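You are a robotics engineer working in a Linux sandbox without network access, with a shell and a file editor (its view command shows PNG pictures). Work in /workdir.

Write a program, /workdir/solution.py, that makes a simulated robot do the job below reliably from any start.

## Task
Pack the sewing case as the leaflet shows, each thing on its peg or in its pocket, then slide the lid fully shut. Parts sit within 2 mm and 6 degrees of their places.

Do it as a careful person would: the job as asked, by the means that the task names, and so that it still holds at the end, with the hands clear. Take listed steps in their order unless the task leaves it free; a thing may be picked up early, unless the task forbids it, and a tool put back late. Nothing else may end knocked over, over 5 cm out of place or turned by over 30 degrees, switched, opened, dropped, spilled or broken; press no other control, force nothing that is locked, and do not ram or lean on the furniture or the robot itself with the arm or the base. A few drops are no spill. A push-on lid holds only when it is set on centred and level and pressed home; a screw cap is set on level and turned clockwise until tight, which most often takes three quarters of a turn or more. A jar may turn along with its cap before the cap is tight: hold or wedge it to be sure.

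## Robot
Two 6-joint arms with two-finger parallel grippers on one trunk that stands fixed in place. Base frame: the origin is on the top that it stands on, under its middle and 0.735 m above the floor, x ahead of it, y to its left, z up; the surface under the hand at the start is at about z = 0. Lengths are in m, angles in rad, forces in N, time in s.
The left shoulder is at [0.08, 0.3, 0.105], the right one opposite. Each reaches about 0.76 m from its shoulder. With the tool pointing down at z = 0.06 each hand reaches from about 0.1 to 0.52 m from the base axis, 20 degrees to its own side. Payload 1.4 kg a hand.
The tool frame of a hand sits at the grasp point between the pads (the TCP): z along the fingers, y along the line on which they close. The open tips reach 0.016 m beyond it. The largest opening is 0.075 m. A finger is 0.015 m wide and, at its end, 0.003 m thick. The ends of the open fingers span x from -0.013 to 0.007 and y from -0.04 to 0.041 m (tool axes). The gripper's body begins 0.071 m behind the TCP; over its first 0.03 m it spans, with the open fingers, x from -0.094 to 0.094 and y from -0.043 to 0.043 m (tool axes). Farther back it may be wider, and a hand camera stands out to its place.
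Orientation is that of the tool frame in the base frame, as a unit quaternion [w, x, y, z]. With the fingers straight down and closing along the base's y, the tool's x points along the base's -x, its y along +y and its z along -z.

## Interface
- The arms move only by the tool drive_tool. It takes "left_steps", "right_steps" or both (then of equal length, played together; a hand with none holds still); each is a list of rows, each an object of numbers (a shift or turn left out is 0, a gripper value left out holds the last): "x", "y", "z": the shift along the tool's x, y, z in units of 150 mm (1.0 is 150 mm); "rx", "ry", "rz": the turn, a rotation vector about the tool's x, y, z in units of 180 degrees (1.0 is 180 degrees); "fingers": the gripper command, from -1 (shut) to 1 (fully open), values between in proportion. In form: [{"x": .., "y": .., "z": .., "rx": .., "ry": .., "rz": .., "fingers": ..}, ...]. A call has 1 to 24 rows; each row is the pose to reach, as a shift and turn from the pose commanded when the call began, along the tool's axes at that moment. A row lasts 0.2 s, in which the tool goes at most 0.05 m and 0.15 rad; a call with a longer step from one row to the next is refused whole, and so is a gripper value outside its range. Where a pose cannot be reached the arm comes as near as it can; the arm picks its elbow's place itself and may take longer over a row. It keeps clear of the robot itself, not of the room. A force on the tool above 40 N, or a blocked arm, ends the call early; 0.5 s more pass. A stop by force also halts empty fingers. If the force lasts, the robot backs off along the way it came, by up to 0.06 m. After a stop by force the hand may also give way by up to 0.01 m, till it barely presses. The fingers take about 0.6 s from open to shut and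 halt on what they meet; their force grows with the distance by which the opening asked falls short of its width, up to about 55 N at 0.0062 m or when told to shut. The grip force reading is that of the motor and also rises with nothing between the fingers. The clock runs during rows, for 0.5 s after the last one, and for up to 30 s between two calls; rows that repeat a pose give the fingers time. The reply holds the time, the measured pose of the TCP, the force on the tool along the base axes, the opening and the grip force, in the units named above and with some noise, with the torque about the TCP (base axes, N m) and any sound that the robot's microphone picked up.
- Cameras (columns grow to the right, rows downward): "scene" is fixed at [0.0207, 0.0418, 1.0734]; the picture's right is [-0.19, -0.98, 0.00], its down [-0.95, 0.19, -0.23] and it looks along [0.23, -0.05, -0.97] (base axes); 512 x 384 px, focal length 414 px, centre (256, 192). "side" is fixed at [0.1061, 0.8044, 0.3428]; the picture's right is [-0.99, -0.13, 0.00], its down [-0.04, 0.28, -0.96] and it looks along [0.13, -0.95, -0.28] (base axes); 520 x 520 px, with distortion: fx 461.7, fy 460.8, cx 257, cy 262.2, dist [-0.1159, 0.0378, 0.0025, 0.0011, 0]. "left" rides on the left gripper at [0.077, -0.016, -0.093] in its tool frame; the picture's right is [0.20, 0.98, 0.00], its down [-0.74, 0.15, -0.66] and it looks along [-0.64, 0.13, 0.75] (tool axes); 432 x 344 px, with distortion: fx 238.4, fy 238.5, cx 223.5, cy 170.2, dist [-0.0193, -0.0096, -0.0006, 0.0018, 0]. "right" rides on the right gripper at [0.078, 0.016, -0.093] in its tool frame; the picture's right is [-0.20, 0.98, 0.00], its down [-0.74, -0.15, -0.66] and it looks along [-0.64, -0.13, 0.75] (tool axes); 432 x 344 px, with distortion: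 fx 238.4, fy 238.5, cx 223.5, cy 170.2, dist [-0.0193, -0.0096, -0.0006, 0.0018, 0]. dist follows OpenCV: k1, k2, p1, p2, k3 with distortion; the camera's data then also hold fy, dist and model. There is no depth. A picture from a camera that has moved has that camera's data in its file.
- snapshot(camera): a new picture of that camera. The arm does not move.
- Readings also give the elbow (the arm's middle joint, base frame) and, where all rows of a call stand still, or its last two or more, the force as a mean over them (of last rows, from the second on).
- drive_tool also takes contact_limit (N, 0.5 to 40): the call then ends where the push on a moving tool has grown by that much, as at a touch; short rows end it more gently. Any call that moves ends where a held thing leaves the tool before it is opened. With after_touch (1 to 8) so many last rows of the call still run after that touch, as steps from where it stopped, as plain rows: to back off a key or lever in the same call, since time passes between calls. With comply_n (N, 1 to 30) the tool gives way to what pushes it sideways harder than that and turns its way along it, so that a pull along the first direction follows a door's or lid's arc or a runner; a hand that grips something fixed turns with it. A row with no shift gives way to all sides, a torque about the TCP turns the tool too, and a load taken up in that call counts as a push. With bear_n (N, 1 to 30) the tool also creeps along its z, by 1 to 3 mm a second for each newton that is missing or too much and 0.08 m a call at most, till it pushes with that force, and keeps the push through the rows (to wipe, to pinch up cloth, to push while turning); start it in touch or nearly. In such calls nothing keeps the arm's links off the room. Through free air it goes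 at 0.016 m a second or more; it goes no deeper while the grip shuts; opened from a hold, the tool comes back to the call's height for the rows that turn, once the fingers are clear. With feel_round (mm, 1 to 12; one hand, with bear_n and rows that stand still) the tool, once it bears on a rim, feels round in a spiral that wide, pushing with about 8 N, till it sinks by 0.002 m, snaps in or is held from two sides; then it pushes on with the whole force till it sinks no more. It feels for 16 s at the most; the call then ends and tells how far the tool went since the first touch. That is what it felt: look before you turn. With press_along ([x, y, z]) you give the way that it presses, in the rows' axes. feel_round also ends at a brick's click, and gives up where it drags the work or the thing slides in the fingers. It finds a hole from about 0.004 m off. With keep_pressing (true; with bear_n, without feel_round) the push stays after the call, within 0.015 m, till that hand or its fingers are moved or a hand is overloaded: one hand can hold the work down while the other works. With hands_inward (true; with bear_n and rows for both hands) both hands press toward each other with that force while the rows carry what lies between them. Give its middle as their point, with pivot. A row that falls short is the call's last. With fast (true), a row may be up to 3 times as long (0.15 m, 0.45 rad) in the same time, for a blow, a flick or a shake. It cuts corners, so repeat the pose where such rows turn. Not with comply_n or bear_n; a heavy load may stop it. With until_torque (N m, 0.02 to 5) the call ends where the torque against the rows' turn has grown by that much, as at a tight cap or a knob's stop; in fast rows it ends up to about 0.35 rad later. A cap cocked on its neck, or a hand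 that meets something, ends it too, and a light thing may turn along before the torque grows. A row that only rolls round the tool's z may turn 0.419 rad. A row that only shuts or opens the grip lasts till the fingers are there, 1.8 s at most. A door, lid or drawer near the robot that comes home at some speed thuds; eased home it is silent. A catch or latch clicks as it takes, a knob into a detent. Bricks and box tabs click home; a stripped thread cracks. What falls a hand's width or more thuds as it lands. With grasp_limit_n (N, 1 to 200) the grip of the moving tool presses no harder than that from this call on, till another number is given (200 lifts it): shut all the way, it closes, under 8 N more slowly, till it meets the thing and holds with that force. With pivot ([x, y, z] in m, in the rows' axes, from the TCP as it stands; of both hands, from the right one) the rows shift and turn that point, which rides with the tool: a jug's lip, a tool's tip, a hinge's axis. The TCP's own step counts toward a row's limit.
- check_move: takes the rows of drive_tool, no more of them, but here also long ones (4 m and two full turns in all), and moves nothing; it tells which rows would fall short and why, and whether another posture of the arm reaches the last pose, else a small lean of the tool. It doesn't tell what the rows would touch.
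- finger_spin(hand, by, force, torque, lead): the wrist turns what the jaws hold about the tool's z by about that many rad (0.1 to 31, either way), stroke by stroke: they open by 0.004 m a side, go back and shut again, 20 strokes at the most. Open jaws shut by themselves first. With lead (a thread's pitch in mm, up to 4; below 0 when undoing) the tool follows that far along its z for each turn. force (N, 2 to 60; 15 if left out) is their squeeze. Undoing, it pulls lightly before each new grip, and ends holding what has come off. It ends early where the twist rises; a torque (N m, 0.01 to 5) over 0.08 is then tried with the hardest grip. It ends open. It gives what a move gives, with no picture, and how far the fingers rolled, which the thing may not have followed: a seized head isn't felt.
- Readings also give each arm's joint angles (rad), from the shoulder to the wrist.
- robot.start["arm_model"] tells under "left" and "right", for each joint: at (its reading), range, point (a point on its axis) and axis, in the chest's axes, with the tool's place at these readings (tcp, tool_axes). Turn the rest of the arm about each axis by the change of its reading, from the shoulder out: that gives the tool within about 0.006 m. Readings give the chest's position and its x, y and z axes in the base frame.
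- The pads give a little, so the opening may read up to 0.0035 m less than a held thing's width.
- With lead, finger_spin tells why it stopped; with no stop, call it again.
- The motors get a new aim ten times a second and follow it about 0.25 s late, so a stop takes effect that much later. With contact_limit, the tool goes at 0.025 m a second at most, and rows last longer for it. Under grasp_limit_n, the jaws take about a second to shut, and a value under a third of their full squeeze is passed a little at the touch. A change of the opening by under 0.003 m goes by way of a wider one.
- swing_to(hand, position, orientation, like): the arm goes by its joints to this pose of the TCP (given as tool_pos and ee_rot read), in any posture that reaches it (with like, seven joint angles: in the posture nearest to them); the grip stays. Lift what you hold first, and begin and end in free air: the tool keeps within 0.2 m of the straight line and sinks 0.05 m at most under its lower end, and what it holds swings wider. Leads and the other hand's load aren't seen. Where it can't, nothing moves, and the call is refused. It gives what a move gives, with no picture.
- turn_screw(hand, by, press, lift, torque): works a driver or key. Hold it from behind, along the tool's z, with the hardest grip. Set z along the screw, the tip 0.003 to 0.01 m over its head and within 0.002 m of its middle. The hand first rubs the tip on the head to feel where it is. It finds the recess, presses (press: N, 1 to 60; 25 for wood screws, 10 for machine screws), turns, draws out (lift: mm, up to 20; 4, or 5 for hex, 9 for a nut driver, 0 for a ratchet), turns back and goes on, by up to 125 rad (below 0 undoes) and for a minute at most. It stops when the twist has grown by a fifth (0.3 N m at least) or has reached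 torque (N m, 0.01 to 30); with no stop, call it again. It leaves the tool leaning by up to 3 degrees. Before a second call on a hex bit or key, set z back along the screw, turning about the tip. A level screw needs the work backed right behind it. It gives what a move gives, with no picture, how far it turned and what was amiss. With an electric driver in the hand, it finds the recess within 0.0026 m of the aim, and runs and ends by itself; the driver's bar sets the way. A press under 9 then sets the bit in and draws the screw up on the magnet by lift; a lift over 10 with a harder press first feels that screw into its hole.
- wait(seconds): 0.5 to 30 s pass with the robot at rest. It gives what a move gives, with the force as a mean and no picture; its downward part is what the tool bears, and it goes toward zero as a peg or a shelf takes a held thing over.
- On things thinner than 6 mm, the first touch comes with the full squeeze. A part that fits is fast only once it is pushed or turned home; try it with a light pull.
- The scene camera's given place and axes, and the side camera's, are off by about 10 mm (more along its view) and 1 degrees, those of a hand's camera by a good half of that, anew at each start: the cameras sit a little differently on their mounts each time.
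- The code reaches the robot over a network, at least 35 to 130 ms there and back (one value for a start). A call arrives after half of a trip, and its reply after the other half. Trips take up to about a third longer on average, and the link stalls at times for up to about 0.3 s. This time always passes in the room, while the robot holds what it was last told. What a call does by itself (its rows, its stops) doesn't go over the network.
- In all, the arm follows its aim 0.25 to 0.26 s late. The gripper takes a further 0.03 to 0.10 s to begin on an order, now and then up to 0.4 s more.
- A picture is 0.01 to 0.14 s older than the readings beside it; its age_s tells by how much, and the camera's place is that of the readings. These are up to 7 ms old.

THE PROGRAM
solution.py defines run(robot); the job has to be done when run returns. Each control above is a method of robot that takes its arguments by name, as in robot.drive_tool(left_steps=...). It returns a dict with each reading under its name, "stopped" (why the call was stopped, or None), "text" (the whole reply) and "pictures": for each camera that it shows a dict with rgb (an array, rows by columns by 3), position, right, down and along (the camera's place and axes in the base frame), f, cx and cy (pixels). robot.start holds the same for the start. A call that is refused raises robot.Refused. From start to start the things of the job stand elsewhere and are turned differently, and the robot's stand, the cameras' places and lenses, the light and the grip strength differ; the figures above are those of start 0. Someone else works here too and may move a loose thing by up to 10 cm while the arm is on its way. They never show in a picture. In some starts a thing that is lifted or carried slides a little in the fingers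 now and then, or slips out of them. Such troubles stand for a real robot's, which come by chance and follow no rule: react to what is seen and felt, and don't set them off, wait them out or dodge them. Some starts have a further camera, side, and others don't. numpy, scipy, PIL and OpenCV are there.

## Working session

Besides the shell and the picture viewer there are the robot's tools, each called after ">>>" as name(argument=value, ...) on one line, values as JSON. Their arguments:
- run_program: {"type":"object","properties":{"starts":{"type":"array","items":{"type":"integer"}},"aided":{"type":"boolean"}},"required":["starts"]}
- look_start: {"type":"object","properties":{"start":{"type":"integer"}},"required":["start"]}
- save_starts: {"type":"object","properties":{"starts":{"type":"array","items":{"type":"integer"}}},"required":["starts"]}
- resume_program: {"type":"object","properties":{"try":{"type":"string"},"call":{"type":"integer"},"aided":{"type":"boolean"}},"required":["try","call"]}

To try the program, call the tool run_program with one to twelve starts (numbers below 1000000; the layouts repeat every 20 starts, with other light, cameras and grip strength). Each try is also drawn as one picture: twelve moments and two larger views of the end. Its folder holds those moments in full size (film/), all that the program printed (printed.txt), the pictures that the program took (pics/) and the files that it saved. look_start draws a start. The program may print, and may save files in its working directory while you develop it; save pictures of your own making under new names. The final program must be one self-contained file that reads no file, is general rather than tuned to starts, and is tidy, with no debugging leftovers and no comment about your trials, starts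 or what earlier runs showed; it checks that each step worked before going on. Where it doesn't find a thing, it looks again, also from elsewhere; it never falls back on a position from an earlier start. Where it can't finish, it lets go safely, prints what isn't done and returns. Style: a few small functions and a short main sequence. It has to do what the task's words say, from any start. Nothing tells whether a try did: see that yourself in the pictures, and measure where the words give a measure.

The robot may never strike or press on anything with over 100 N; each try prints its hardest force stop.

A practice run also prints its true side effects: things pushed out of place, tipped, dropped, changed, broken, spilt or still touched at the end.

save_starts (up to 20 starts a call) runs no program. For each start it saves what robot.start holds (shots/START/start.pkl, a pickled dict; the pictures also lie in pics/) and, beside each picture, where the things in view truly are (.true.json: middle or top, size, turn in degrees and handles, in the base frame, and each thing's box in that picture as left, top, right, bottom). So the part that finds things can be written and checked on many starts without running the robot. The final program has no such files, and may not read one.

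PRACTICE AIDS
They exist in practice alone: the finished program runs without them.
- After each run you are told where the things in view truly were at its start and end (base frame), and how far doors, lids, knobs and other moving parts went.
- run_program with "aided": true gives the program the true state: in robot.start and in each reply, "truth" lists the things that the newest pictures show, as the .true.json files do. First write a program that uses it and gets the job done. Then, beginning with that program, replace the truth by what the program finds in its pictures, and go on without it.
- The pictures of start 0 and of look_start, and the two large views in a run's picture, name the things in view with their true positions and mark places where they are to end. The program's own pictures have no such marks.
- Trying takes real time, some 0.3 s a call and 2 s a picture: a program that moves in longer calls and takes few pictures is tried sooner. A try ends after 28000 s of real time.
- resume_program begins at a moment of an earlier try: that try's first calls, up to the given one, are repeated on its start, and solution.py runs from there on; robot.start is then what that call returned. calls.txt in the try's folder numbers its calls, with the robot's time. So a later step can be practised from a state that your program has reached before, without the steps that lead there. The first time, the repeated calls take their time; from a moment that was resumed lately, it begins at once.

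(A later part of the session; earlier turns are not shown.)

```bash
cd /workdir && wc -l src/*.py && cat src/h_job.py
```

```text
  104 src/a_geo.py
  172 src/b_models.py
  213 src/c_fit.py
  146 src/d_find.py
  208 src/e_arm.py
   95 src/f_plan.py
  246 src/g_bench.py
  255 src/h_job.py
  218 src/i_lid.py
   78 src/z_dev.py
 1735 total


# ---------------------------------------------------------------- taking and putting down

DETOUR = 5.0    # the cost of setting a part down to take it anew


def placing_costs(bench, arm, part, hold):
    poses = placings(part, bench.poses[CASE], hold)
    cost = awkwardness(arm, poses, width_between_pads(part, hold) + NARROW, bench.obstacles(part), 35 * MM)
    aiming = (part.stroke + 5) * MM
    return cost + 8 * is_hidden(arm, raised(poses, aiming), raised(bench.seat(part), aiming)[:3, 3], bench.poses[CASE])


def lean_costs(bench, part):
    """What it costs each arm to put a part into the case, for each lean of the grip."""
    holds = inv(grips(part, np.eye(4))[:, 0])
    return {arm: np.array([placing_costs(bench, arm, part, hold).min() for hold in holds]) + 3 * (LEANS - 0.1) ** 2
            for arm in bench.arms}


def part_prospects(bench, part, ways):
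    """The cost of what follows each way of taking a part, for each arm."""
    if is_toppled(part, bench.poses[part]):
        slant = np.arccos(-ways[..., 2, 2]) / DEG
        return {arm: np.where(slant < 62, (slant - 50) / 3, 15 + abs(slant - 90) / 10) for arm in bench.arms}
    direct = lean_costs(bench, part)
    detour = np.min(list(direct.values())) + DETOUR + 3 * LEANS ** 2
    return {arm: np.minimum(direct[arm], detour)[:, None] for arm in bench.arms}


def levelled(pose):
    """The pose without a tilt that is too small to be believed."""
    axis = pose[:3, np.abs(pose[2, :3]).argmax()]
    error = between(axis * np.sign(axis[2]), Z)
    return frame(pose[:3, 3], rot(error * (norm(error) < 6 * DEG)) @ pose[:3, :3])


def grip_options(bench, thing, prospects):
    """All ways in which either arm could take a thing."""
    pose = levelled(bench.poses[thing])
    if thing.is_round and thing is not LID and not is_toppled(thing, pose):
        pose = frame(pose[:3, 3], rot(between(Z, pose[:3, 2])))
    later, options = prospects(bench, thing, grips(thing, pose)), []
    for (extra, spare, cant, twist), arm in product(STYLES if thing in PARTS else STYLES[:1], bench.arms):
        poses = pose @ grips(thing, pose, cant, twist)
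        opening = width_between_pads(thing, inv(poses[0, 0]) @ pose) + spare * MM
        if opening < FULL_OPENING:
            cost = extra + later[arm] + awkwardness(arm, poses, opening, bench.obstacles(thing), 25 * MM)
            cost += bench.staleness(poses)
            options += [Option(cost[index], arm, poses[index], opening) for index in zip(*np.nonzero(cost < np.inf))]
    return options


def inspect(bench, arm, thing):
    """Measure a thing, its neighbours and the case in the hand's picture; returns whether the thing is there."""
    view = arm.look()
    for other, pose in bench.poses.items():
        if other is not thing and (other is CASE or distance(bench.poses[thing][:3, 3], boxes(other, pose)) < 0.07):
            bench.recognise(view, other)
    return bench.recognise(view, thing)


def reach_for(bench, thing, prospects):
    """Look at a thing from just above it and bring the open fingers close; returns the arm and its goal."""
    bench.calibrate()
    for attempt in range(6):
        plan = bench.cheapest(grip_options(bench, thing, prospects))
        if not plan:
            raise Trouble(f"no hand can take the {thing.name}")
        arm = plan.arm
        arm.travel(raised(plan.tool, HOVER), FULL_OPENING)
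        if not inspect(bench, arm, thing):
            bench.locate(thing)
            continue
        grip = bench.cheapest([way for way in grip_options(bench, thing, prospects)
                               if way.arm is arm and way.cost < plan.cost + 2 + attempt and alike(way.tool, plan.tool)])
        if grip:
            bench.tried.append(grip.tool)
            arm.follow([arm.chain.eased(raised(grip.tool, HOVER))], grip.opening)
            arm.glide(raised(grip.tool, 20 * MM), 0.1)
            arm.settle(raised(grip.tool, 18 * MM), 2 * MM)
            return arm, grip.tool
    raise Trouble(f"the {thing.name} does not stay where it was seen")


def take(bench, thing, prospects):
    """Grip a thing; returns the arm."""
    arm, tool = reach_for(bench, thing, prospects)
    arm.settle(tool, MM)
    opening, hold = arm.opening, inv(arm.pose) @ levelled(bench.poses[thing])
    arm.grip(0, 20 if thing in PARTS else 45)
    if abs(arm.opening + MM - width_between_pads(thing, hold)) > 4.5 * MM:
        arm.grip(opening)
        arm.travel(raised(tool, HOVER))
        raise Trouble(f"the fingers missed the {thing.name}")
    arm.load, arm.hold, arm.source = thing, squared(thing, hold) if thing in PARTS else hold, bench.poses[thing]
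    return arm


def watch_load(bench, arm):
    """Take a picture and measure the held thing in it."""
    view = arm.look()
    score, hold = refine_held(view, arm.load, arm.pose, arm.hold, bench.others(arm.load))
    if score < (GLIMPSED if arm.load is LID else TRACKED) or arm.opening < width_between_pads(arm.load, hold) - 6 * MM:
        raise Trouble(f"the {arm.load.name} is not properly in the fingers")
    arm.hold, bench.poses[arm.load] = hold, arm.pose @ hold
    return view


def watch_load_and_case(bench, arm):
    if not bench.recognise(watch_load(bench, arm), CASE):
        raise Trouble("the case is not where it was")


def let_go(bench, arm):
    """Ease off, open a little and draw the fingers up."""
    bench.poses[arm.load], arm.load = arm.pose @ arm.hold, None
    arm.follow([arm.pose])
    arm.grip(arm.opening + NARROW + MM)
    arm.glide(arm.chain.eased(raised(arm.pose, 25 * MM)))


def resting_places(bench, part):
    """Free, even places on the table, and for each heading the cost of packing the part from there."""
    spots, radius = TABLE[25:220:12, 60:-60:12].reshape(-1, 3), norm(part.corners[:, :2], axis=1).max()
    inside = np.minimum(spots[:, :2] - bench.mat[0], bench.mat[1] - spots[:, :2]).min(1)
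    spots = spots + np.outer(inside > 0, Z * MAT_TOP)
    room = distance(spots + Z * 8 * MM, bench.obstacles(part)) - radius
    keep = (room > 12 * MM) & (np.abs(inside) > radius + 8 * MM)
    extra = 8 * np.exp(-room / 0.02) + 4 * np.exp((radius - np.abs(inside)) / 0.01) + 3 * (inside < 0)
    spots, extra = spots[keep], extra[keep]
    poses = np.array([[frame(Z * 0.06, pointing(yaw, lean)) for yaw in ALL_ROUND] for lean in LEANS])
    poses = np.array([frame(spot) @ poses for spot in spots])
    costs = []
    for arm, later in lean_costs(bench, part).items():
        cramped = 20 * np.exp((0.15 - norm(spots - arm.chain.base, axis=1)) / 0.03)
        strain = 10 * np.exp(-arm.chain.margin(poses).clip(-0.2) / 0.04)
        costs.append((later[:, None] + strain).min(1) + cramped[:, None])
    costs = np.min(costs, axis=0)
    for shift in range(len(ALL_ROUND)) if part.is_round else [len(ALL_ROUND) // 2]:
        costs = np.minimum(costs, np.roll(costs, shift, axis=1))
    return spots, costs + extra[:, None]


def choose_rest(bench, arm):
    """The tool pose that sets the held part where it can be taken well: upright if possible, else on its side."""
    part, leans = arm.load, np.arange(-44, 45, 2) * DEG
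    slants = np.array([tilt(frame(axes=pointing(0, lean)) @ arm.hold) for lean in leans]) / DEG
    slants = np.where(slants < 23, slants, 90 + abs(slants - 90))
    spots, later = resting_places(bench, part)
    corners, poses, costs = part.corners, [], []
    for k, yaw in product(slants.argsort()[:6], ALL_ROUND):
        pose = frame(axes=pointing(yaw, leans[k])) @ arm.hold
        foot = [*pose[:2, 3], apply(pose, corners)[:, 2].min()]
        poses += [frame(spot - foot) @ pose for spot in spots]
        costs.append(later[:, round(heading(pose[:3, 0]) / ALL_ROUND[1])] + slants[k] / 4)
    poses, costs = np.array(poses) @ inv(arm.hold), np.ravel(costs)
    costs += 100 * (arm.chain.margin(raised(poses, 25 * MM)) < 0.03) + 3 * apart(poses, arm.pose)
    costs += 20 * part.corners.max() * norm(poses - arm.pose, axis=(1, 2))
    best = np.argsort(costs)[:3000]
    costs = costs[best] + awkwardness(arm, poses[best], arm.opening + NARROW, bench.obstacles(part), 25 * MM)
    return poses[best[costs.argmin()]] if costs.min() < np.inf else arm.source @ inv(arm.hold)


def set_aside(bench, arm):
    tool = arm.source @ inv(arm.hold) if arm.load is LID else choose_rest(bench, arm)
    arm.travel(raised(tool, 20 * MM))
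    arm.settle(raised(tool, 8 * MM), 3 * MM)
    arm.glide(raised(tool, -4 * MM), 0.02)
    let_go(bench, arm)


# ---------------------------------------------------------------- packing

def looks_seated(bench, view, part):
    """Whether a picture shows the part in its place, leaving aside errors along the line of sight."""
    if not bench.recognise(view, CASE):
        return False
    seat = bench.seat(part)
    sight = rot(between(Z, unit((seat - view.pose)[:3, 3])))
    score, pose = measure(view, part, seat, square(0, 1), (1.5, 1.5, 0.1, 2, 2, 1), bench.others(part), sight)
    return score > TRACKED and norm((pose - seat)[:3, 3]) < 1.5 * MM


def is_seated(bench, view, part):
    """Check a packed part in this picture, and in a second one from the side."""
    place = bench.seat(part)[:3, 3]
    across = unit((view.pose[:3, 3] - place) * [1, 1, 0])
    return looks_seated(bench, view, part) and looks_seated(bench, bench.look_at(place, across=across), part)


def lower_in(arm, goal, stroke):
    """Lower the held part into its place, unless it catches on the way; returns whether it went home."""
    arm.settle(raised(goal, stroke + 2 * MM), 0.6 * MM)
    arm.glide(raised(goal, stroke - 8 * MM), 0.02)
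    if arm.pose[2, 3] - goal[2, 3] > stroke - 2.5 * MM:
        return False
    below = raised(arm.pose, goal[2, 3] - arm.pose[2, 3])
    arm.glide(raised(below, -7 * MM), 0.02)
    return arm.pose[2, 3] - goal[2, 3] < 1.8 * MM


def bring_over(bench, arm):
    """Carry the held part over its place; returns which of its seats to use, or None if the grip suits none."""
    part, choice = arm.load, None
    for _ in range(5):
        costs = placing_costs(bench, arm, part, arm.hold)
        if not costs.min() < np.min(list(lean_costs(bench, part).values())) + DETOUR + 2:
            return None
        goals = placings(part, bench.poses[CASE], arm.hold)
        if choice is not None and costs[choice] < costs.min() + 1 and apart(goals[choice], arm.pose) < 25 * MM:
            return choice
        choice = costs.argmin()
        arm.travel(raised(goals[choice], TRAVEL_HEIGHT - goals[choice][2, 3]))
        watch_load_and_case(bench, arm)
    raise Trouble("the case does not stay where it was seen")


def insert(bench, arm, choice):
    """Aim the held part by eye and lower it; where it catches, aim a little to one side."""
    part = arm.load
    goal = placings(part, bench.poses[CASE], arm.hold)[choice]
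    arm.follow([arm.chain.eased(raised(goal, arm.aim[2, 3] - goal[2, 3]))])
    arm.glide(arm.chain.eased(raised(goal, 35 * MM)), 0.1)
    for attempt in range(14):
        arm.settle(raised(goal, (part.stroke + 5) * MM), 2 * MM)
        watch_load_and_case(bench, arm)
        goal = placings(part, bench.poses[CASE], arm.hold)[choice]
        if apart(goal, arm.pose) > 15 * MM or arm.chain.margin(goal) < 0.01:
            raise Trouble(f"the {part.name} is not over its place")
        aside = frame(rot(Z * 2.4 * attempt) @ X * 0.55 * MM * attempt ** 0.5)
        if apart(goal, arm.pose) < 4 * MM and lower_in(arm, aside @ goal, part.stroke * MM):
            return let_go(bench, arm)
    raise Trouble(f"the {part.name} does not go in")


def pack(bench, part):
    """One go at packing a part; returns whether it is then seen in its place.

    A part that lay on its side, or could only be taken awkwardly, is merely stood somewhere better."""
    if apart(bench.poses[part], bench.seat(part)) < 4 * MM:
        if is_seated(bench, bench.look_at(bench.seat(part)[:3, 3]), part):
            return True
    arm = take(bench, part, part_prospects)
    askew = tilt(inv(arm.pose @ arm.hold) @ levelled(arm.source)) > 8 * DEG
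    choice = None if askew or is_toppled(part, arm.source) else bring_over(bench, arm)
    if choice is None:
        arm.travel(raised(arm.pose, max(0, 0.07 - arm.pose[2, 3])))
        watch_load(bench, arm)
        set_aside(bench, arm)
        return False
    insert(bench, arm, choice)
    arm.travel(raised(arm.pose, TRAVEL_HEIGHT - arm.pose[2, 3]))
    return is_seated(bench, arm.look(), part)
```

```bash
cd /workdir && cat src/g_bench.py src/f_plan.py
```

```text
# ---------------------------------------------------------------- keeping track of the table

Option = namedtuple("Option", "cost arm tool opening", defaults=[FULL_OPENING])


def footprint(thing, pose):
    """The table's cells that a thing covers."""
    low, high = thing.corners.min(0), thing.corners.max(0)
    local = apply(inv(pose), TABLE + Z * apply(pose, (low + high) / 2)[2])
    return ((local > low) & (local < high)).all(-1)


def viewpoints(point, extra):
    """Tool poses whose camera sees a point below the fingertips, and a cost for each."""
    poses, costs = [], []
    for depth, lean, yaw in product(mm(85, 130, 180, 240) + extra, np.arange(-20, 51, 10) * DEG, ALL_ROUND[::2]):
        pose = frame(point, pointing(yaw, lean)) @ frame([0.52 * depth - 0.03, 0, -depth])
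        poses.append(raised(pose, max(0, 0.1 - pose[2, 3])))
        costs.append(20 * depth + 4 * lean ** 2)
    return np.array(poses), np.array(costs)


class Bench:
    """The two arms, and where things were last seen."""

    def __init__(self, robot):
        self.robot, self.poses = robot, {}
        self.arms = [Arm(robot, "left"), Arm(robot, "right")]
        self.busy = list(self.arms)
        self.gains, self.scene_error = white_balance(robot.start["pictures"]["scene"]), np.zeros(3)
        self.mat, self.packed, self.sightings = None, [], []
        self.tried = []     # tool poses from which a hand has looked or gripped
        self.leads = {}     # doubtful sightings that deserve a closer look: score and place
        self.models = {thing: thing for thing in (CASE, LID, *PARTS)}
        self.lenience = dict.fromkeys(self.models, 1.0)     # grows for a thing that shows badly in this light

    def clear_for(self, user=None):
        """Fold away each arm but this one."""
        for arm in self.busy:
            if arm is not user:
                bearing = np.copysign(45 * DEG, arm.chain.base[1])
                arm.travel(frame(arm.chain.base + rot(Z * bearing) @ mm(150, 0, 118), pointing(bearing, 15 * DEG)))
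        self.busy = [user] if user else []

    def scene(self, picture):
        return View({**picture, "position": picture["position"] - self.scene_error}, self.gains)

    def overview(self):
        self.clear_for(None)
        return self.robot.snapshot(camera="scene")["pictures"]["scene"]

    def fixtures(self):
        """The camera's pole, the leaflet behind the mat, the wall beside it, and the arms' bases."""
        near, far = self.mat
        leaflet = frame([far[0] + 0.025, (near[1] + far[1]) / 2 - 0.02, 0], rot(Y * 25 * DEG)) @ frame(mm(50, 0, 0))
        found = [(np.eye(4), mm(50, 50, 400), 50 * MM), (leaflet, mm(50, 280, 300), 0),
                 (frame(Y * (near[1] - 0.35)), mm(900, 100, 900), 0)]
        return found + [(frame(arm.chain.base), mm(radius, radius, height), radius * MM)
                        for arm in self.arms for radius, height in ((76, 84), (35, 150))]

    def seat(self, part):
        return seats(part, self.poses[CASE])[0]

    def known(self):
        return {**self.poses, **{part: self.seat(part) for part in self.packed}}

    def obstacles(self, ignored=None):
        return self.fixtures() + [box for thing, pose in self.known().items() if thing is not ignored
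                                  for box in boxes(thing, pose)]

    def others(self, ignored):
        return [(self.models[thing].solids, pose) for thing, pose in self.poses.items() if thing is not ignored]

    def vacant(self, wanted):
        """The cells in front of the leaflet on which no other thing is known to lie."""
        cells = TABLE[..., 0] < self.mat[1][0] + 0.03
        for thing, pose in self.poses.items():
            if wanted not in (thing, CASE):
                cells &= ~footprint(thing, pose)
        return cells

    def shows_case(self, view):
        return visible_share(view, CASE, self.poses[CASE], self.others(CASE)) > 0.5

    def accept(self, view, thing, score, pose, least):
        """Note a measured pose if its score is good enough; returns whether it was."""
        if score * self.lenience[thing] < least:
            if score > self.leads.get(thing, [GLIMPSED])[0]:
                self.leads[thing] = score, pose[:3, 3]
            return False
        self.poses[thing] = pose
        self.leads.pop(thing, None)
        if thing is CASE and self.shows_case(view):
            arm = self.busy[0]
            self.sightings.append((arm.chain, arm.reading, inv(arm.pose) @ pose))
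        return True

    def glimpse(self, view):
        """Measure the case where little of it shows, keeping close to how it stood when last seen well."""
        chain, reading, seen = self.sightings[-1]
        guess = chain.true(reading) @ seen
        guess[:2, 3] = self.poses[CASE][:2, 3]
        score, pose = measure(view, self.models[CASE], guess, square(0, 1), (10, 10, 2, 0.5, 0.5, 1), self.others(CASE))
        if score > GLIMPSED:
            self.poses[CASE] = pose
        return score > GLIMPSED

    def case_with(self, thing):
        """The case's model with one more thing in its place."""
        solids = [Solid(NAMES[solid.material], solid.corners / MM + thing.seat) for solid in thing.solids]
        return replace(CASE, solids=self.models[CASE].solids + solids)

    def note_packed(self, part):
        self.models[CASE] = self.case_with(part)
        self.packed.append(part)
        del self.poses[part]

    def track(self, view, thing, least=TRACKED):
        """Measure a thing about where it was last seen."""
        model, others = self.models[thing], self.others(thing)
        if visible_share(view, model, self.poses[thing], []) < (0.5 if thing in PARTS else 0.15):
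            return False
        return self.accept(view, thing, *refine(view, model, self.poses[thing], 20 * MM, others), least)

    def spot(self, view, thing, least=FOUND):
        """Search the nearer part of a hand's picture for a thing: on the table, then in the case and on the lid."""
        near = norm(TABLE - view.pose[:3, 3], axis=-1) < (0.33 if thing in PARTS else 0.45)
        others = self.others(thing)
        found = [search(view, self.models[thing], near & self.vacant(thing), others)]
        if thing is LID:
            found.append(search_grooves(view, self.poses[CASE], others))
        elif thing in PARTS and found[0][0] < SURE:
            found += [search(view, thing, near & footprint(base, pose), others, apply(pose, mm(*base.mark[1]))[2])
                      for base, pose in self.poses.items() if base not in PARTS]
        return self.accept(view, thing, *max(found, key=first), least)

    def recognise(self, view, thing):
        """Measure a thing that should be in a picture, though it may have been moved."""
        if thing is CASE and self.sightings and not self.shows_case(view) and self.glimpse(view):
            return True
        return thing not in PARTS and self.track(view, thing, SURE) or self.spot(view, thing) or self.track(view, thing)

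    def staleness(self, poses):
        """A cost for doing again what was tried before."""
        return sum(1.5 * alike(poses, pose) for pose in self.tried)

    def cheapest(self, options):
        """The cheapest option that its arm can get to, with the other arm out of the way; else None."""
        for option in sorted(options, key=first)[:60]:
            self.clear_for(option.arm)
            if option.arm.can_travel(raised(option.tool, -4 * MM)):
                return option
        return None

    def look_at(self, point, extra=0.0, arms=None, across=(0, 0, 0)):
        """Take a hand's picture of a point on the table, if wished looking across some direction."""
        poses, costs = viewpoints(point, extra)
        costs += 6 * (poses[:, :3, 0] @ across) ** 2 + self.staleness(poses)
        options = []
        for arm in arms or self.arms:
            cost = costs + sum(3 * is_hidden(arm, poses, point + Z * up, self.poses[CASE]) for up in mm(-10, 10))
            cost += awkwardness(arm, poses, FULL_OPENING, self.fixtures(), 10 * MM) - 0.5 * (arm in self.busy)
            options += [Option(cost[k], arm, poses[k]) for k in np.flatnonzero(cost < np.inf)]
        best = self.cheapest(options)
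        if not best:
            raise Trouble("no hand can look there")
        self.tried.append(best.tool)
        best.arm.travel(best.tool, best.opening)
        return best.arm.look()

    def hints(self, thing, picture):
        """Where a picture of the scene camera suggests that a thing is."""
        mark, places = ("china", (0, 0, 6), 16) if thing.name == "thimble" else thing.mark, []
        for _, pose in candidates(self.scene(picture), thing, self.vacant(thing), mark=mark):
            if all(norm(pose[:3, 3] - place) > 0.06 for place in places):
                places.append(np.r_[pose[:2, 3], 20 * MM])
        return places[:2]

    def places_to_look(self, thing, picture):
        """Where the thing was, where the scene camera suggests, the case, and then all over the table."""
        for _ in range(3):
            if thing in self.poses:
                yield np.r_[self.poses[thing][:2, 3], 20 * MM]
            yield from self.hints(thing, picture or self.overview())
            yield raised(self.poses[CASE], 20 * MM)[:3, 3]
            for y, x in product((-400, 400, 200, 0, -200), (240, 420, 140)):
                if thing in self.leads:
                    yield self.leads[thing][1]
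                    del self.leads[thing]
                yield mm(x, y, 15)
            picture, self.lenience[thing] = None, 1.15 * self.lenience[thing]

    def locate(self, thing, picture=None, arms=None):
        """Find a thing with the hand cameras; parts not yet found are noted on the way."""
        for point in self.places_to_look(thing, picture):
            try:
                view = self.look_at(point, 0.02 if thing in PARTS else 0.07, arms)
            except Trouble:
                continue
            if self.recognise(view, CASE) and thing is CASE:
                return
            for other in PARTS[::-1]:
                if other is not thing and other not in self.known():
                    self.spot(view, other, SURE)
            if thing is not CASE and self.spot(view, thing):
                return
        raise Lost(f"the {thing.name} is nowhere to be seen")

    def calibrate(self):
        """Learn the joints' errors from the case, which stands level and mostly stays put between looks."""
        chains, readings, seen = map(np.array, zip(*self.sightings))
        cases = np.array([chain.true(reading) for chain, reading in zip(chains, readings)]) @ seen
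        stayed = (apart(cases[1:], cases[:-1]) < 25 * MM) & (norm(np.diff(cases[:, :2, 0], axis=0), axis=1) < 8 * DEG)

        def misfit(errors):
            self.arms[0].chain.error, self.arms[1].chain.error = errors.reshape(2, 6) * DEG
            tools = np.array([chain.true(reading) for chain, reading in zip(chains, readings)])
            cases = tools @ seen
            moves = np.diff(cases, axis=0)[stayed]
            terms = [errors / 2.5, (tools - readings)[:, :3, 3] / (5 * MM * len(tools) ** 0.5),
                     cases[:, :2, 2] / (0.5 * DEG), (cases[:, 2, 3] - MAT_TOP) / (3 * MM),
                     moves[:, :2, 0] / (0.7 * DEG), moves[:, :2, 3] / (4 * MM)]
            return np.concatenate(terms, axis=None)

        known = np.concatenate([arm.chain.error for arm in self.arms]) / DEG
        misfit(least_squares(misfit, known, loss="soft_l1", f_scale=2, ftol=1e-3).x)
        self.poses[CASE] = chains[-1].true(readings[-1]) @ seen[-1]

    def survey(self):
        """Find the mat and the case from above, then everything with the hands."""
        picture = self.overview()
        self.mat = mat_bounds(self.scene(picture))
        score, rough = search(self.scene(picture), CASE, self.vacant(CASE))
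        self.poses[CASE] = rough if score else frame([*np.mean(self.mat, axis=0), MAT_TOP])
        for arm in self.arms:
            self.locate(CASE, picture, [arm])
        self.calibrate()
        if score and apart(rough, self.poses[CASE]) < 0.07:
            self.scene_error = (rough - self.poses[CASE])[:3, 3] * [1, 1, 0]
            self.mat = mat_bounds(self.scene(picture))
        places = {thing: self.hints(thing, picture) + [np.zeros(3)] for thing in (LID, *PARTS)}
        for thing in sorted(places, key=lambda thing: places[thing][0][1] + (thing.name == "thimble")):
            if thing not in self.poses:
                self.locate(thing, picture)


# ---------------------------------------------------------------- choosing grips

PINCH = mm(0, 0, 9)     # the middle of the pads' ends in the tool frame
HOVER = 55 * MM
NARROW = 6 * MM         # how much wider than a thing the fingers open to let go
LEANS = np.array([0, 10, 20, 30, 38, -10, -20, -30, -38]) * DEG
ALL_ROUND = np.arange(0, 360, 15) * DEG
# The plain grip and those for tight spots: cost, spare opening in mm, sideways cant and twist in degrees.
STYLES = [(0, 16, 0, 0), (2, 8, 0, 0), (5, 9, 13, 0), (5, 9, -13, 0), (7, 12, 0, 90), (9, 9, 24, 0), (9, 9, -24, 0)]


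def hand_spheres(opening):
    """Middles and radii of balls that outline the fingers, the gripper's body, camera and wrist."""
    sections = [[np.interp(-z, -FINGER[:, 0], column) for column in FINGER.T] for z in np.linspace(14.4, -50, 12)]
    fingers = [(x, side * (opening / MM / 2 + y), z) for z, x0, x1, y0, y1 in sections
               for x, y in ((x0, y0), (x0, y1), (x1, y0), (x1, y1), ((x0 + x1) / 2, y1)) for side in (1, -1)]
    groups = [(fingers, 1), (lattice(np.linspace(-84, 0, 7), np.linspace(-36, 36, 6), [-76]), 10),
              (lattice([72, 86], np.linspace(-30, 30, 5), [-89]), 10), (lattice([96], [-26, 0, 26], [-108]), 14),
              (lattice([-44], [0], [-120, -160, -200]), 42)]
    return (np.vstack([np.reshape(points, (-1, 3)) for points, _ in groups]) * MM,
            np.concatenate([np.full(np.size(points) // 3, radius) for points, radius in groups]) * MM)


def boxes(thing, pose):
    """A thing as obstacles: (pose, half size, radius of the upright edges)."""
    if thing in PARTS:
        return [(pose, thing.half, thing.half[0] * thing.is_round)]
    spans = [(solid.corners.min(0), solid.corners.max(0)) for solid in thing.solids
             if NAMES[solid.material] in ("walnut", "pine", "lid")]
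    return [(pose @ frame((low + high) / 2), (high - low) / 2, 0) for low, high in spans]


def distance(points, obstacles):
    """How far points are from the nearest obstacle."""
    least, flat = np.full(points.size // 3, 1.0), np.float32(points.reshape(-1, 3))
    for pose, half, radius in obstacles:
        x, y, z = (np.abs(apply(np.float32(inv(pose)), flat)) - np.float32(half - [radius, radius, 0])).T
        side = np.hypot(x.clip(0), y.clip(0)) + np.maximum(x, y).clip(None, 0) - radius
        least = np.minimum(least, np.hypot(side.clip(0), z.clip(0)) + np.maximum(side, z).clip(None, 0))
    return least.reshape(points.shape[:-1])


def awkwardness(arm, poses, opening, obstacles, rise):
    """A cost for each tool pose, from which the tool must also rise; infinite if it cannot be had."""
    margin = np.minimum(arm.chain.margin(poses), arm.chain.margin(raised(poses, rise)))
    cost, usable = np.full(margin.shape, np.inf), margin > 0.02
    points, radii = hand_spheres(opening)
    points = points @ poses[usable][:, :3, :3].transpose(0, 2, 1) + poses[usable][:, None, :3, 3]
    gaps = np.minimum(distance(points, obstacles), points[..., 2] + 5 * MM) - radii
    gap = (gaps - 2 * MM * (radii > MM)).min(1, initial=1)
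    roll = arm.chain.angles(poses[usable])[:, 5]
    cost[usable] = np.where(gap > -3 * MM, 6 * np.exp(-gap / (3 * MM)), np.inf)
    cost[usable] += 3 * np.exp(-margin[usable] / 0.05) + 0.1 * roll ** 2
    return cost


def is_hidden(arm, poses, point, case):
    """For each tool pose, whether a wall of the case stands between the hand's camera and a point."""
    eyes = (poses @ arm.mount)[:, :3, 3]
    sight = point + unit(eyes - point)[:, None] * np.arange(0.03, 0.12, 0.005)[:, None]
    return distance(sight, boxes(CASE, case)).min(1) < 5 * MM


def grips(thing, pose, cant=0, twist=0):
    """Ways to take a thing where it lies: tool poses in its frame, a row for each lean."""
    up, pinch = pose[2, :3], mm(*thing.pinch)
    if is_toppled(thing, pose) and up[2] > -0.7:
        up = unit(up * [1, 1, 0]) if thing.is_round else np.round(up * 0.7)
        stance, yaws = np.array([Z, np.cross(up, Z), up]).T, (0, np.pi)
        pinch = Z * max(0, 12 * MM - norm(thing.half * up))
    else:
        stance, yaws = rot(X * np.pi * (up[2] < 0)), ALL_ROUND if thing.is_round else (0, np.pi)
    canted = frame(mm(0, 0, 5), rot(X * cant * DEG)) @ frame(mm(0, 0, 2 * bool(cant) - 5) - PINCH)
    return np.array([[frame(axes=stance) @ frame(pinch, pointing(yaw + twist * DEG, lean)) @ canted
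                      for yaw in yaws] for lean in LEANS])


def width_between_pads(thing, hold):
    return 2 * thing.half[np.abs(hold[1, :3]).argmax()]


def seats(thing, case):
    """All poses in which a thing counts as in its place."""
    yaws = ALL_ROUND if thing.is_round and thing is not LID else (0, np.pi)
    return np.array([case @ frame(mm(*thing.seat), rot(Z * yaw)) for yaw in yaws])


def placings(part, case, hold):
    """Tool poses that put a held part into its place, or as deep as the fingertips allow."""
    poses = seats(part, case) @ inv(hold)
    tips = (poses @ [[-0.006, 0.007], [0, 0], [0.015, 0.015], [1, 1]])[:, 2].min(1)
    poses[:, 2, 3] += (apply(case, mm(*part.seat[:2], 13.8))[2] - tips).clip(0)
    return poses
```

```bash
cd /workdir && cat src/e_arm.py src/i_lid.py
```

```text
# ---------------------------------------------------------------- the arms

JOINTS = [0, 1, 3, 4, 5, 6]
NIMBLE = [1, 3, 4]                                  # shoulder and wrist: they make the finest steps
DEAD_BAND = np.array([5, 14, 9, 9, 8, 8]) * 0.001   # how far friction lets each joint lag, in rad
DOWN = np.diag([-1.0, 1.0, -1.0])
FULL_OPENING = 0.075
TRAVEL_HEIGHT = 0.112


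def pointing(yaw, lean=0.0):
    """Tool axes with the fingers down, the camera facing yaw, and the tips leaning that way."""
    return rot(Z * yaw) @ rot(-Y * lean) @ DOWN


def spaced(corners):
    """Poses a row's length apart on straight lines through the corners, and a rest at the end."""
    steps = inv(corners[:-1]) @ np.array(corners[1:])
    lengths = np.maximum(norm(steps[:, :3, 3], axis=1) / 0.04, norm(rotvec(steps), axis=1) / 0.13) + 1e-9
    run = np.r_[0, lengths.cumsum()]
    marks = np.interp(np.linspace(0, run[-1], int(run[-1]) + 2)[1:-1], run, range(len(run)))
    return [blend(corners[int(mark)], corners[int(mark) + 1], mark % 1) for mark in marks] + [corners[-1]] * 2


class Chain:
    """An arm's kinematics: a turret, three joints in one plane, a sideways joint and a roll."""

    def __init__(self, model, chest):
        self.rest, self.limits = np.array(model["at"])[JOINTS], np.array(model["range"])[JOINTS].T
        self.points, self.axes = np.array(model["point"])[JOINTS] + chest, unit(np.array(model["axis"])[JOINTS])
        self.tool = frame(np.add(model["tcp"], chest), rot(rotvec(np.array(model["tool_axes"]).T)))
        wrist = self.points[4] + self.axes[4] * (self.axes[4] @ (self.points[5] - self.points[4]))
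        self.wrist, self.base = apply(inv(self.tool), wrist), self.points[0] * [1, 1, 0]
        self.links = norm(np.diff([*self.points[1:4], wrist], axis=0), axis=1)
        self.signs = np.sign((self.axes * [Z, Y, Y, Y, self.tool[:3, 0], self.tool[:3, 2]]).sum(1))
        self.zero = self.rest - self.signs * self.posture(self.tool)
        self.error = np.zeros(6)    # how far each joint truly is from its reading

    def bearing(self, position):
        return heading(position - self.base)

    def forward(self, angles):
        """The tool's pose, and how its place changes with each joint."""
        pose, points, axes = np.eye(4), [], []
        for point, axis, angle in zip(self.points, self.axes, angles + self.error - self.rest):
            points.append(apply(pose, point))
            axes.append(pose[:3, :3] @ axis)
            swing = rot(axis * angle)
            pose = pose @ frame(point - swing @ point, swing)
        pose = pose @ self.tool
        return pose, np.cross(axes, pose[:3, 3] - points).T

    def within_limits(self, angles, margin):
        return self.forward(np.clip(angles, self.limits[0] + margin, self.limits[1] - margin))[0]

    def posture(self, poses):
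        x, y, z = np.moveaxis(poses[..., :3, :3], -1, 0)
        wrist = poses[..., :3, :3] @ self.wrist + poses[..., :3, 3] - self.base
        out = unit(wrist * [1, 1, 0])
        side, (upper, fore, last) = np.cross(Z, out), self.links
        pitch = np.arctan2(-z[..., 2], (z * out).sum(-1))
        far = (wrist * out).sum(-1) - norm((self.points[1] - self.base)[:2]) - last * np.cos(pitch)
        high = wrist[..., 2] - self.points[1, 2] + last * np.sin(pitch)
        elbow = np.arccos(np.clip((far ** 2 + high ** 2 - upper ** 2 - fore ** 2) / (2 * upper * fore), -1, 1))
        shoulder = np.arctan2(-high, far) - np.arctan2(fore * np.sin(elbow), upper + fore * np.cos(elbow))
        return np.stack([heading(out), shoulder, elbow, pitch - shoulder - elbow, -np.arcsin((z * side).sum(-1)),
                         np.arctan2((x * side).sum(-1), (y * side).sum(-1))], -1)

    def angles(self, poses):
        return self.zero + self.signs * self.posture(poses) - self.error

    def true(self, reading):
        return self.forward(self.angles(reading) + self.error)[0]

    def reading(self, pose):
        return self.forward(self.angles(pose) - self.error)[0]

    def margin(self, poses):
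        """The least distance of a joint from its end at these poses; below 0 they are out of reach."""
        angles = self.angles(poses)
        return np.minimum(angles - self.limits[0] - [0, 0, 0.3, 0, 0, 0], self.limits[1] - angles).min(-1)

    def eased(self, pose):
        """The pose with the tool leaning outward just enough for the arm to reach it."""
        across = rot(Z * self.bearing(pose[:3, 3])) @ -Y
        trials = np.array([frame(pose[:3, 3], rot(across * lean * DEG) @ pose[:3, :3]) for lean in range(0, 80, 2)])
        trials = trials[self.margin(trials) > 0.025]
        if not len(trials):
            raise Trouble("a pose is out of reach")
        return trials[0]


class Arm:
    """One arm with its gripper and camera."""

    def __init__(self, robot, name):
        self.robot, self.name, self.reply = robot, name, robot.start
        self.chain = Chain(robot.start["arm_model"][name], robot.start["chest position"])
        self.gains = white_balance(robot.start["pictures"][name])
        self.mount = camera_mount(robot.start["pictures"][name], self.gains, self.pose, self.opening)
        self.load = self.hold = self.source = None  # the thing held, its pose in the tool frame, and where it lay
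        self.resync()

    @property
    def reading(self):
        axes = Rotation.from_quat(np.roll(self.reply[self.name + "_ee_rot"], -1)).as_matrix()
        return frame(self.reply[self.name + "_tool_pos"], axes)

    @property
    def pose(self):
        return self.chain.true(self.reading)

    @property
    def aim(self):
        return self.chain.true(self.order)

    @property
    def opening(self):
        return self.reply[self.name + "_grip_width"]

    def look(self):
        picture = self.robot.snapshot(camera=self.name)["pictures"][self.name]
        return View(picture, self.gains, self.pose @ self.mount, [(gripper(self.opening), self.pose)])

    def resync(self):
        """Order a known pose, since rows count from the ordered one."""
        self.order = self.chain.reading(self.chain.within_limits(self.chain.angles(self.pose), 0.03))
        try:
            self.reply = self.robot.swing_to(
                hand=self.name, position=self.order[:3, 3].tolist(),
                orientation=np.roll(Rotation.from_matrix(self.order[:3, :3]).as_quat(), 1).tolist())
        except self.robot.Refused:
            self.order = self.reading

    def rows(self, poses, opening=None):
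        steps = inv(self.order) @ np.array([self.chain.reading(pose) for pose in poses])
        values = np.c_[steps[:, :3, 3] / 0.15, rotvec(steps) / np.pi]
        if opening is not None:
            values = np.c_[values, np.full(len(steps), min(1, 2 * opening / FULL_OPENING - 1))]
        keys = ("x", "y", "z", "rx", "ry", "rz", "fingers")
        return {self.name + "_steps": [dict(zip(keys, row)) for row in values.round(7).tolist()]}

    def can_travel(self, goal):
        try:
            return "fall short" not in self.robot.check_move(**self.rows(sum(self.route(goal), [])[1:]))["text"]
        except (self.robot.Refused, Trouble):
            return False

    def play(self, poses, opening=None, **options):
        """Drive through the poses, one a row."""
        for begin in range(0, len(poses), 24):
            batch = poses[begin:begin + 24]
            self.reply = self.robot.drive_tool(**self.rows(batch, opening), **options)
            self.order = self.chain.reading(batch[-1])
            reason = self.reply["stopped"] or "out of reach" in self.reply["text"] and "out of reach"
            if reason:
                self.resync()
                raise Trouble(f"the {self.name} arm stopped: {reason}")

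    def follow(self, corners, opening=None):
        """Drive along straight lines through the corners, each of which takes at least a row."""
        poses = [pose for pair in zip([self.aim] + corners, corners) for pose in spaced(pair)[:-1]]
        self.play(poses + poses[-1:], opening)

    def route(self, goal):
        """Three lists of corners: up, over everything on the table, and down to the goal."""
        chain, legs = self.chain, []
        for end in (self.aim, goal):
            rise, out = max(0, TRAVEL_HEIGHT - end[2, 3]), (end[:3, 3] - chain.base) * [1, 1, 0]
            shifts = [Z * rise * share for share in (0, 0.33, 0.67, 1)]
            shifts.append(Z * rise + unit(out) * max(0, 0.18 - norm(out)))
            legs.append([chain.eased(frame(shift) @ end) for shift in shifts])
        tops = np.array([leg[-1] for leg in legs])
        across = [chain.forward(angles)[0] for angles in np.linspace(*chain.angles(tops), 12)]
        across = [chain.eased(raised(pose, z - pose[2, 3])) for pose, z in zip(across, np.linspace(*tops[:, 2, 3], 12))]
        return [[self.aim] + legs[0][1:4], legs[0][3:] + across[1:-1] + legs[1][:2:-1], legs[1][3::-1]]

    def travel(self, goal, opening=None):
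        self.play([pose for leg in self.route(goal) for pose in spaced(leg)], opening)

    def glide(self, goal, speed=0.05):
        """Go straight from where the tool is, leading each joint by the lag of its friction."""
        begin = self.pose
        count = int(norm(goal[:3, 3] - begin[:3, 3]) / (0.2 * speed)) + 2
        angles = self.chain.angles(np.array([blend(begin, goal, share) for share in np.linspace(0, 1, count)]))
        lead = 0.8 * DEAD_BAND * np.tanh(np.diff(angles, axis=0) * count / 0.004)
        self.follow([self.chain.within_limits(row, 0.004) for row in angles[1:] + lead])

    def settle(self, goal, tolerance):
        """Bring the tool to a pose near by, ending with small steps of the nimble joints."""
        lead = 0.8 * DEAD_BAND
        for attempt in range(9):
            miss, twist = goal[:3, 3] - self.pose[:3, 3], norm(rotvec(inv(goal) @ self.pose))
            if attempt < 2 and (norm(miss) > 3.5 * MM or twist > DEG):
                self.glide(goal)
            elif norm(miss * [1, 1, 0.4]) > tolerance:
                angles, change = self.chain.angles(self.pose), np.zeros(6)
                change[NIMBLE] = np.linalg.solve(self.chain.forward(angles)[1][:, NIMBLE], miss).clip(-0.02, 0.02)
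                self.follow([self.chain.within_limits(angles + change + lead * np.tanh(change / 0.001), 0.004)])
                left = (angles + change - self.chain.angles(self.pose)) * np.tanh(change / 0.002)
                lead = np.clip(lead + 0.7 * left, 0.2 * DEAD_BAND, 2 * DEAD_BAND)
            else:
                return

    def grip(self, opening, force=200):
        self.play([self.aim] * 6, opening, grasp_limit_n=force)


# ---------------------------------------------------------------- the lid

ENTRY = 211 * MM    # this far out, the lid's front edge lies on the open end of the grooves
GUIDED = 184 * MM   # from here on, the grooves hold the lid
OVERRUN = 24 * MM   # takes up the play between the open fingers and the give of the arm
LIFT = 25 * MM
# The lid hovers, dips its near edge between the grooves, bears against that side and is pressed flat:
# its shift sideways and upward in mm, and its roll and pitch in degrees.
LAYING = [(14, 19, 4, 1.5), (-2, 2.5, 4, 1.5), (-11, 2, 4, 1.5), (-8, -1, -0.8, -1.3)]


def lid_pose(case, lid, shift=(0, 0, 0), spin=(0, 0, 0)):
    """The lid's pose shifted and turned from shut, along the case's axes, whichever way round is nearer."""
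    return case @ frame(mm(*LID.seat) + shift, rot(spin)) @ turn(Z * np.pi * (case[:3, 0] @ lid[:3, 0] < 0))


def lid_gap(bench):
    """How far the lid stands open in its grooves; infinite if it is not in them."""
    lid = inv(bench.poses[CASE]) @ bench.poses[LID]
    out, aside, above = lid[:3, 3] - mm(*LID.seat)
    flat = abs(lid[0, 0]) > np.cos(5 * DEG) and abs(lid[2, 1]) < 2.5 * DEG
    return out if flat and -8 * MM < out < GUIDED and abs(aside) < 15 * MM and abs(above) < 8 * MM else np.inf


def roomy_pose(bench):
    """The case as it stands if the lid has room to enter, else brought between the arms and turned until it has."""
    pose = case = levelled(bench.poses[CASE])
    rim = lattice(np.linspace(-0.111, 0.111, 7), np.linspace(-0.079, 0.079, 5), [-0.015])
    spots = np.array([[np.mean(bench.mat, axis=0)[0] + 0.01, max(y, case[1, 3]), case[2, 3]] for y in mm(0, 30, 60)])
    spot = spots[distance(spots, boxes(LID, bench.poses[LID])).clip(None, 0.15).argmax()]
    for share in (0, 0.5, 0.8, 1):
        if share:
            pose = frame(spot, rot(Z * share * wrap(heading(-Y) - heading(case[:3, 0]))) @ case[:3, :3])
        if distance(apply(lid_pose(pose, pose, X * ENTRY), rim), bench.fixtures()).min() > (15 + 60 * share) * MM:
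            break
    return pose


def path_costs(bench, poses, ways, style):
    """For each arm and each way of holding a thing, the cost of taking it through these poses."""
    return {arm: style + sum(awkwardness(arm, pose @ ways, 25 * MM, bench.fixtures(), LIFT) for pose in poses)
            for arm in bench.arms}


def case_path(bench):
    begin, end = levelled(bench.poses[CASE]), roomy_pose(bench)
    return [blend(frame(end[:3, 3], begin[:3, :3]), end, share) for share in (0, 0.5, 1)]


def case_prospects(bench, _, ways):
    return path_costs(bench, case_path(bench), ways, 5 * LEANS[:, None] ** 2)


def entry_prospects(bench, _, ways):
    """Prefer grips in which the camera sees the case past the fingers."""
    case, lid = levelled(bench.poses[CASE]), levelled(bench.poses[LID])
    path = [lid_pose(case, lid, X * out) for out in (ENTRY, GUIDED - 30 * MM)]
    facing = np.abs(heading(-(inv(case) @ path[0] @ ways)[..., :3, 0]))
    style = 10 * (facing - 130 * DEG) ** 2 + 6 * (facing < 118 * DEG) + 12 * (LEANS[:, None] - 20 * DEG) ** 2
    return path_costs(bench, path + [raised(lid, path[0][2, 3] - lid[2, 3])], ways, style)


def push_prospects(bench, _, ways):
    """A pad must face the way that the lid slides."""
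    style = 200 * ways[..., 1, 1] ** 2 + 8 * LEANS[:, None] ** 2
    return path_costs(bench, [lid_pose(levelled(bench.poses[CASE]), bench.poses[LID], -X * OVERRUN)], ways, style)


def turn_case(bench):
    """Slide the case round by its wall."""
    arm = take(bench, CASE, case_prospects)
    for pose in case_path(bench):
        arm.glide(pose @ inv(arm.hold), 0.04)
    let_go(bench, arm)
    bench.locate(CASE)


def holding_lid(bench, arm, out, aside, up, roll=0, pitch=0):
    """The tool pose that holds the lid so; sideways and roll count toward the side away from the camera."""
    case, lid = bench.poses[CASE], bench.poses[LID]
    far = -np.sign((inv(case) @ lid_pose(case, lid) @ inv(arm.hold))[1, 0])
    return lid_pose(case, lid, [out, *mm(far * aside, up)], (X * far * roll + Y * pitch) * DEG) @ inv(arm.hold)


def carry_lid(bench, arm):
    """Lift the lid level, turn it where it has room, and hold it over the open end of the grooves."""
    goal = holding_lid(bench, arm, ENTRY, 0, LIFT / MM)
    begin = raised(arm.pose, goal[2, 3] - arm.pose[2, 3])
    middle = np.r_[np.mean(bench.mat, axis=0)[0], (begin + goal)[1:3, 3] / 2]
    arm.glide(begin, 0.1)
    arm.follow([arm.chain.eased(frame(middle, pose[:3, :3])) for pose in (begin, goal)] + [goal])
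    watch_load_and_case(bench, arm)


def feed_lid(bench, arm):
    """Move the lid in by steps, set straight at each; returns whether the grooves then hold it."""
    last = np.inf
    while True:
        watch_load_and_case(bench, arm)
        lid = inv(bench.poses[CASE]) @ bench.poses[LID]
        out = lid[0, 3] - LID.seat[0] * MM
        if out < GUIDED - 12 * MM or out > last - 3 * MM or abs(lid[2, 1]) > 2.5 * DEG:
            return lid_gap(bench) < GUIDED
        arm.glide(holding_lid(bench, arm, out - 20 * MM, 0, -2, -0.3, 0), 0.02)
        last = out


def lay_lid(bench, arm):
    """Lay the held lid between the grooves and feed it in; where it catches, try a little higher or lower."""
    for higher in (0, 0, 2, -2, 3.5, 0):
        arm.settle(holding_lid(bench, arm, ENTRY, *LAYING[0]), 3 * MM)
        watch_load_and_case(bench, arm)
        if apart(arm.pose, holding_lid(bench, arm, ENTRY, *LAYING[0])) < 8 * MM:
            for aside, up, roll, pitch in LAYING[1:]:
                arm.glide(holding_lid(bench, arm, ENTRY, aside, up + higher, roll, pitch), 0.012)
            if feed_lid(bench, arm):
                return
            arm.glide(holding_lid(bench, arm, ENTRY, 0, 3))
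    raise Trouble("the lid does not enter its grooves")


def start_lid(bench):
    """Take the lid by its knob and lead it in until the grooves hold it."""
    arm = take(bench, LID, entry_prospects)
    if np.isinf(lid_gap(bench)):
        carry_lid(bench, arm)
        lay_lid(bench, arm)
    let_go(bench, arm)


def push_lid(bench):
    """Push the knob along with one finger, since a gripped lid would wedge, and ease it home."""
    arm, tool = reach_for(bench, LID, push_prospects)
    gap, along = lid_gap(bench), -levelled(bench.poses[CASE])[:3, 0]
    if np.isinf(gap):
        raise Trouble("the lid is not in its grooves")
    tool = raised(tool, 4 * MM) @ frame(mm(4, 0, 0))
    arm.settle(tool, 2 * MM)
    arm.glide(frame(along * gap) @ tool)
    arm.glide(frame(along * (gap + OVERRUN)) @ tool, 0.015)
    play = arm.opening / 2 - LID.half[0]
    bench.poses[LID] = frame(along * min(gap, along @ (arm.pose - tool)[:3, 3] - play)) @ bench.poses[LID]
    arm.glide(frame(-along * play) @ arm.pose)


def is_shut(bench):
    """Fit the case and the shut lid as one, then let each find its own place along the grooves."""
    view = bench.look_at(apply(bench.poses[CASE], mm(30, 0, 40)), 0.07)
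    case = refine(view, bench.case_with(LID), bench.poses[CASE], 20 * MM)[1]
    bodies = {CASE: case, LID: lid_pose(case, case)}
    scores, poses = zip(*[measure(view, thing, bodies[thing], square(0, 1), (4, 0.3, 0.3, 0.2, 0.2, 0.2),
                                  [(other.solids, bodies[other])], case[:3, :3])
                          for thing, other in ((CASE, LID), (LID, CASE))])
    return min(scores) > GLIMPSED and (poses[1] - lid_pose(*poses))[:3, 3] @ case[:3, 0] < 1.5 * MM


def shut(bench, _):
    """One go at shutting the lid; returns whether it is then seen shut."""
    if np.isinf(lid_gap(bench)):
        if not np.allclose(roomy_pose(bench), levelled(bench.poses[CASE])):
            turn_case(bench)
            return False
        start_lid(bench)
    push_lid(bench)
    if not is_shut(bench):
        raise Trouble("the lid is not seen shut")
    return True


# ---------------------------------------------------------------- the job

def empty_hands(bench):
    """Put down whatever is still held."""
    for arm in bench.arms:
        if arm.load is CASE or arm.load is LID and lid_gap(bench) < GUIDED:
            let_go(bench, arm)
        elif arm.load and arm.opening > 8 * MM:
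            set_aside(bench, arm)
        elif arm.load:
            bench.poses[arm.load], arm.load = arm.pose @ arm.hold, None


def persist(bench, step, thing):
    """Repeat a step until it has worked; after a mishap, put things down and look again first."""
    mishap = False
    for _ in range(10):
        try:
            if mishap:
                empty_hands(bench)
                bench.locate(CASE)
                bench.locate(thing)
            mishap = False
            if step(bench, thing):
                return
        except (Trouble, bench.robot.Refused) as trouble:
            print("Trying again:", trouble)
            mishap = True
    raise Lost(f"the {thing.name} would not go into its place")


def run(robot):
    bench = Bench(robot)
    try:
        bench.survey()
        for part in PARTS:
            persist(bench, pack, part)
            bench.note_packed(part)
        persist(bench, shut, LID)
    except (Trouble, Lost, robot.Refused) as trouble:
        missing = [thing.name for thing in (*PARTS, LID) if thing not in bench.packed]
        print(f"Stopped because {trouble}. Not in place: {', '.join(missing)}.")
    try:
        empty_hands(bench)
        bench.clear_for(None)
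    except (Trouble, robot.Refused) as trouble:
        print("The hands could not be cleared:", trouble)
```

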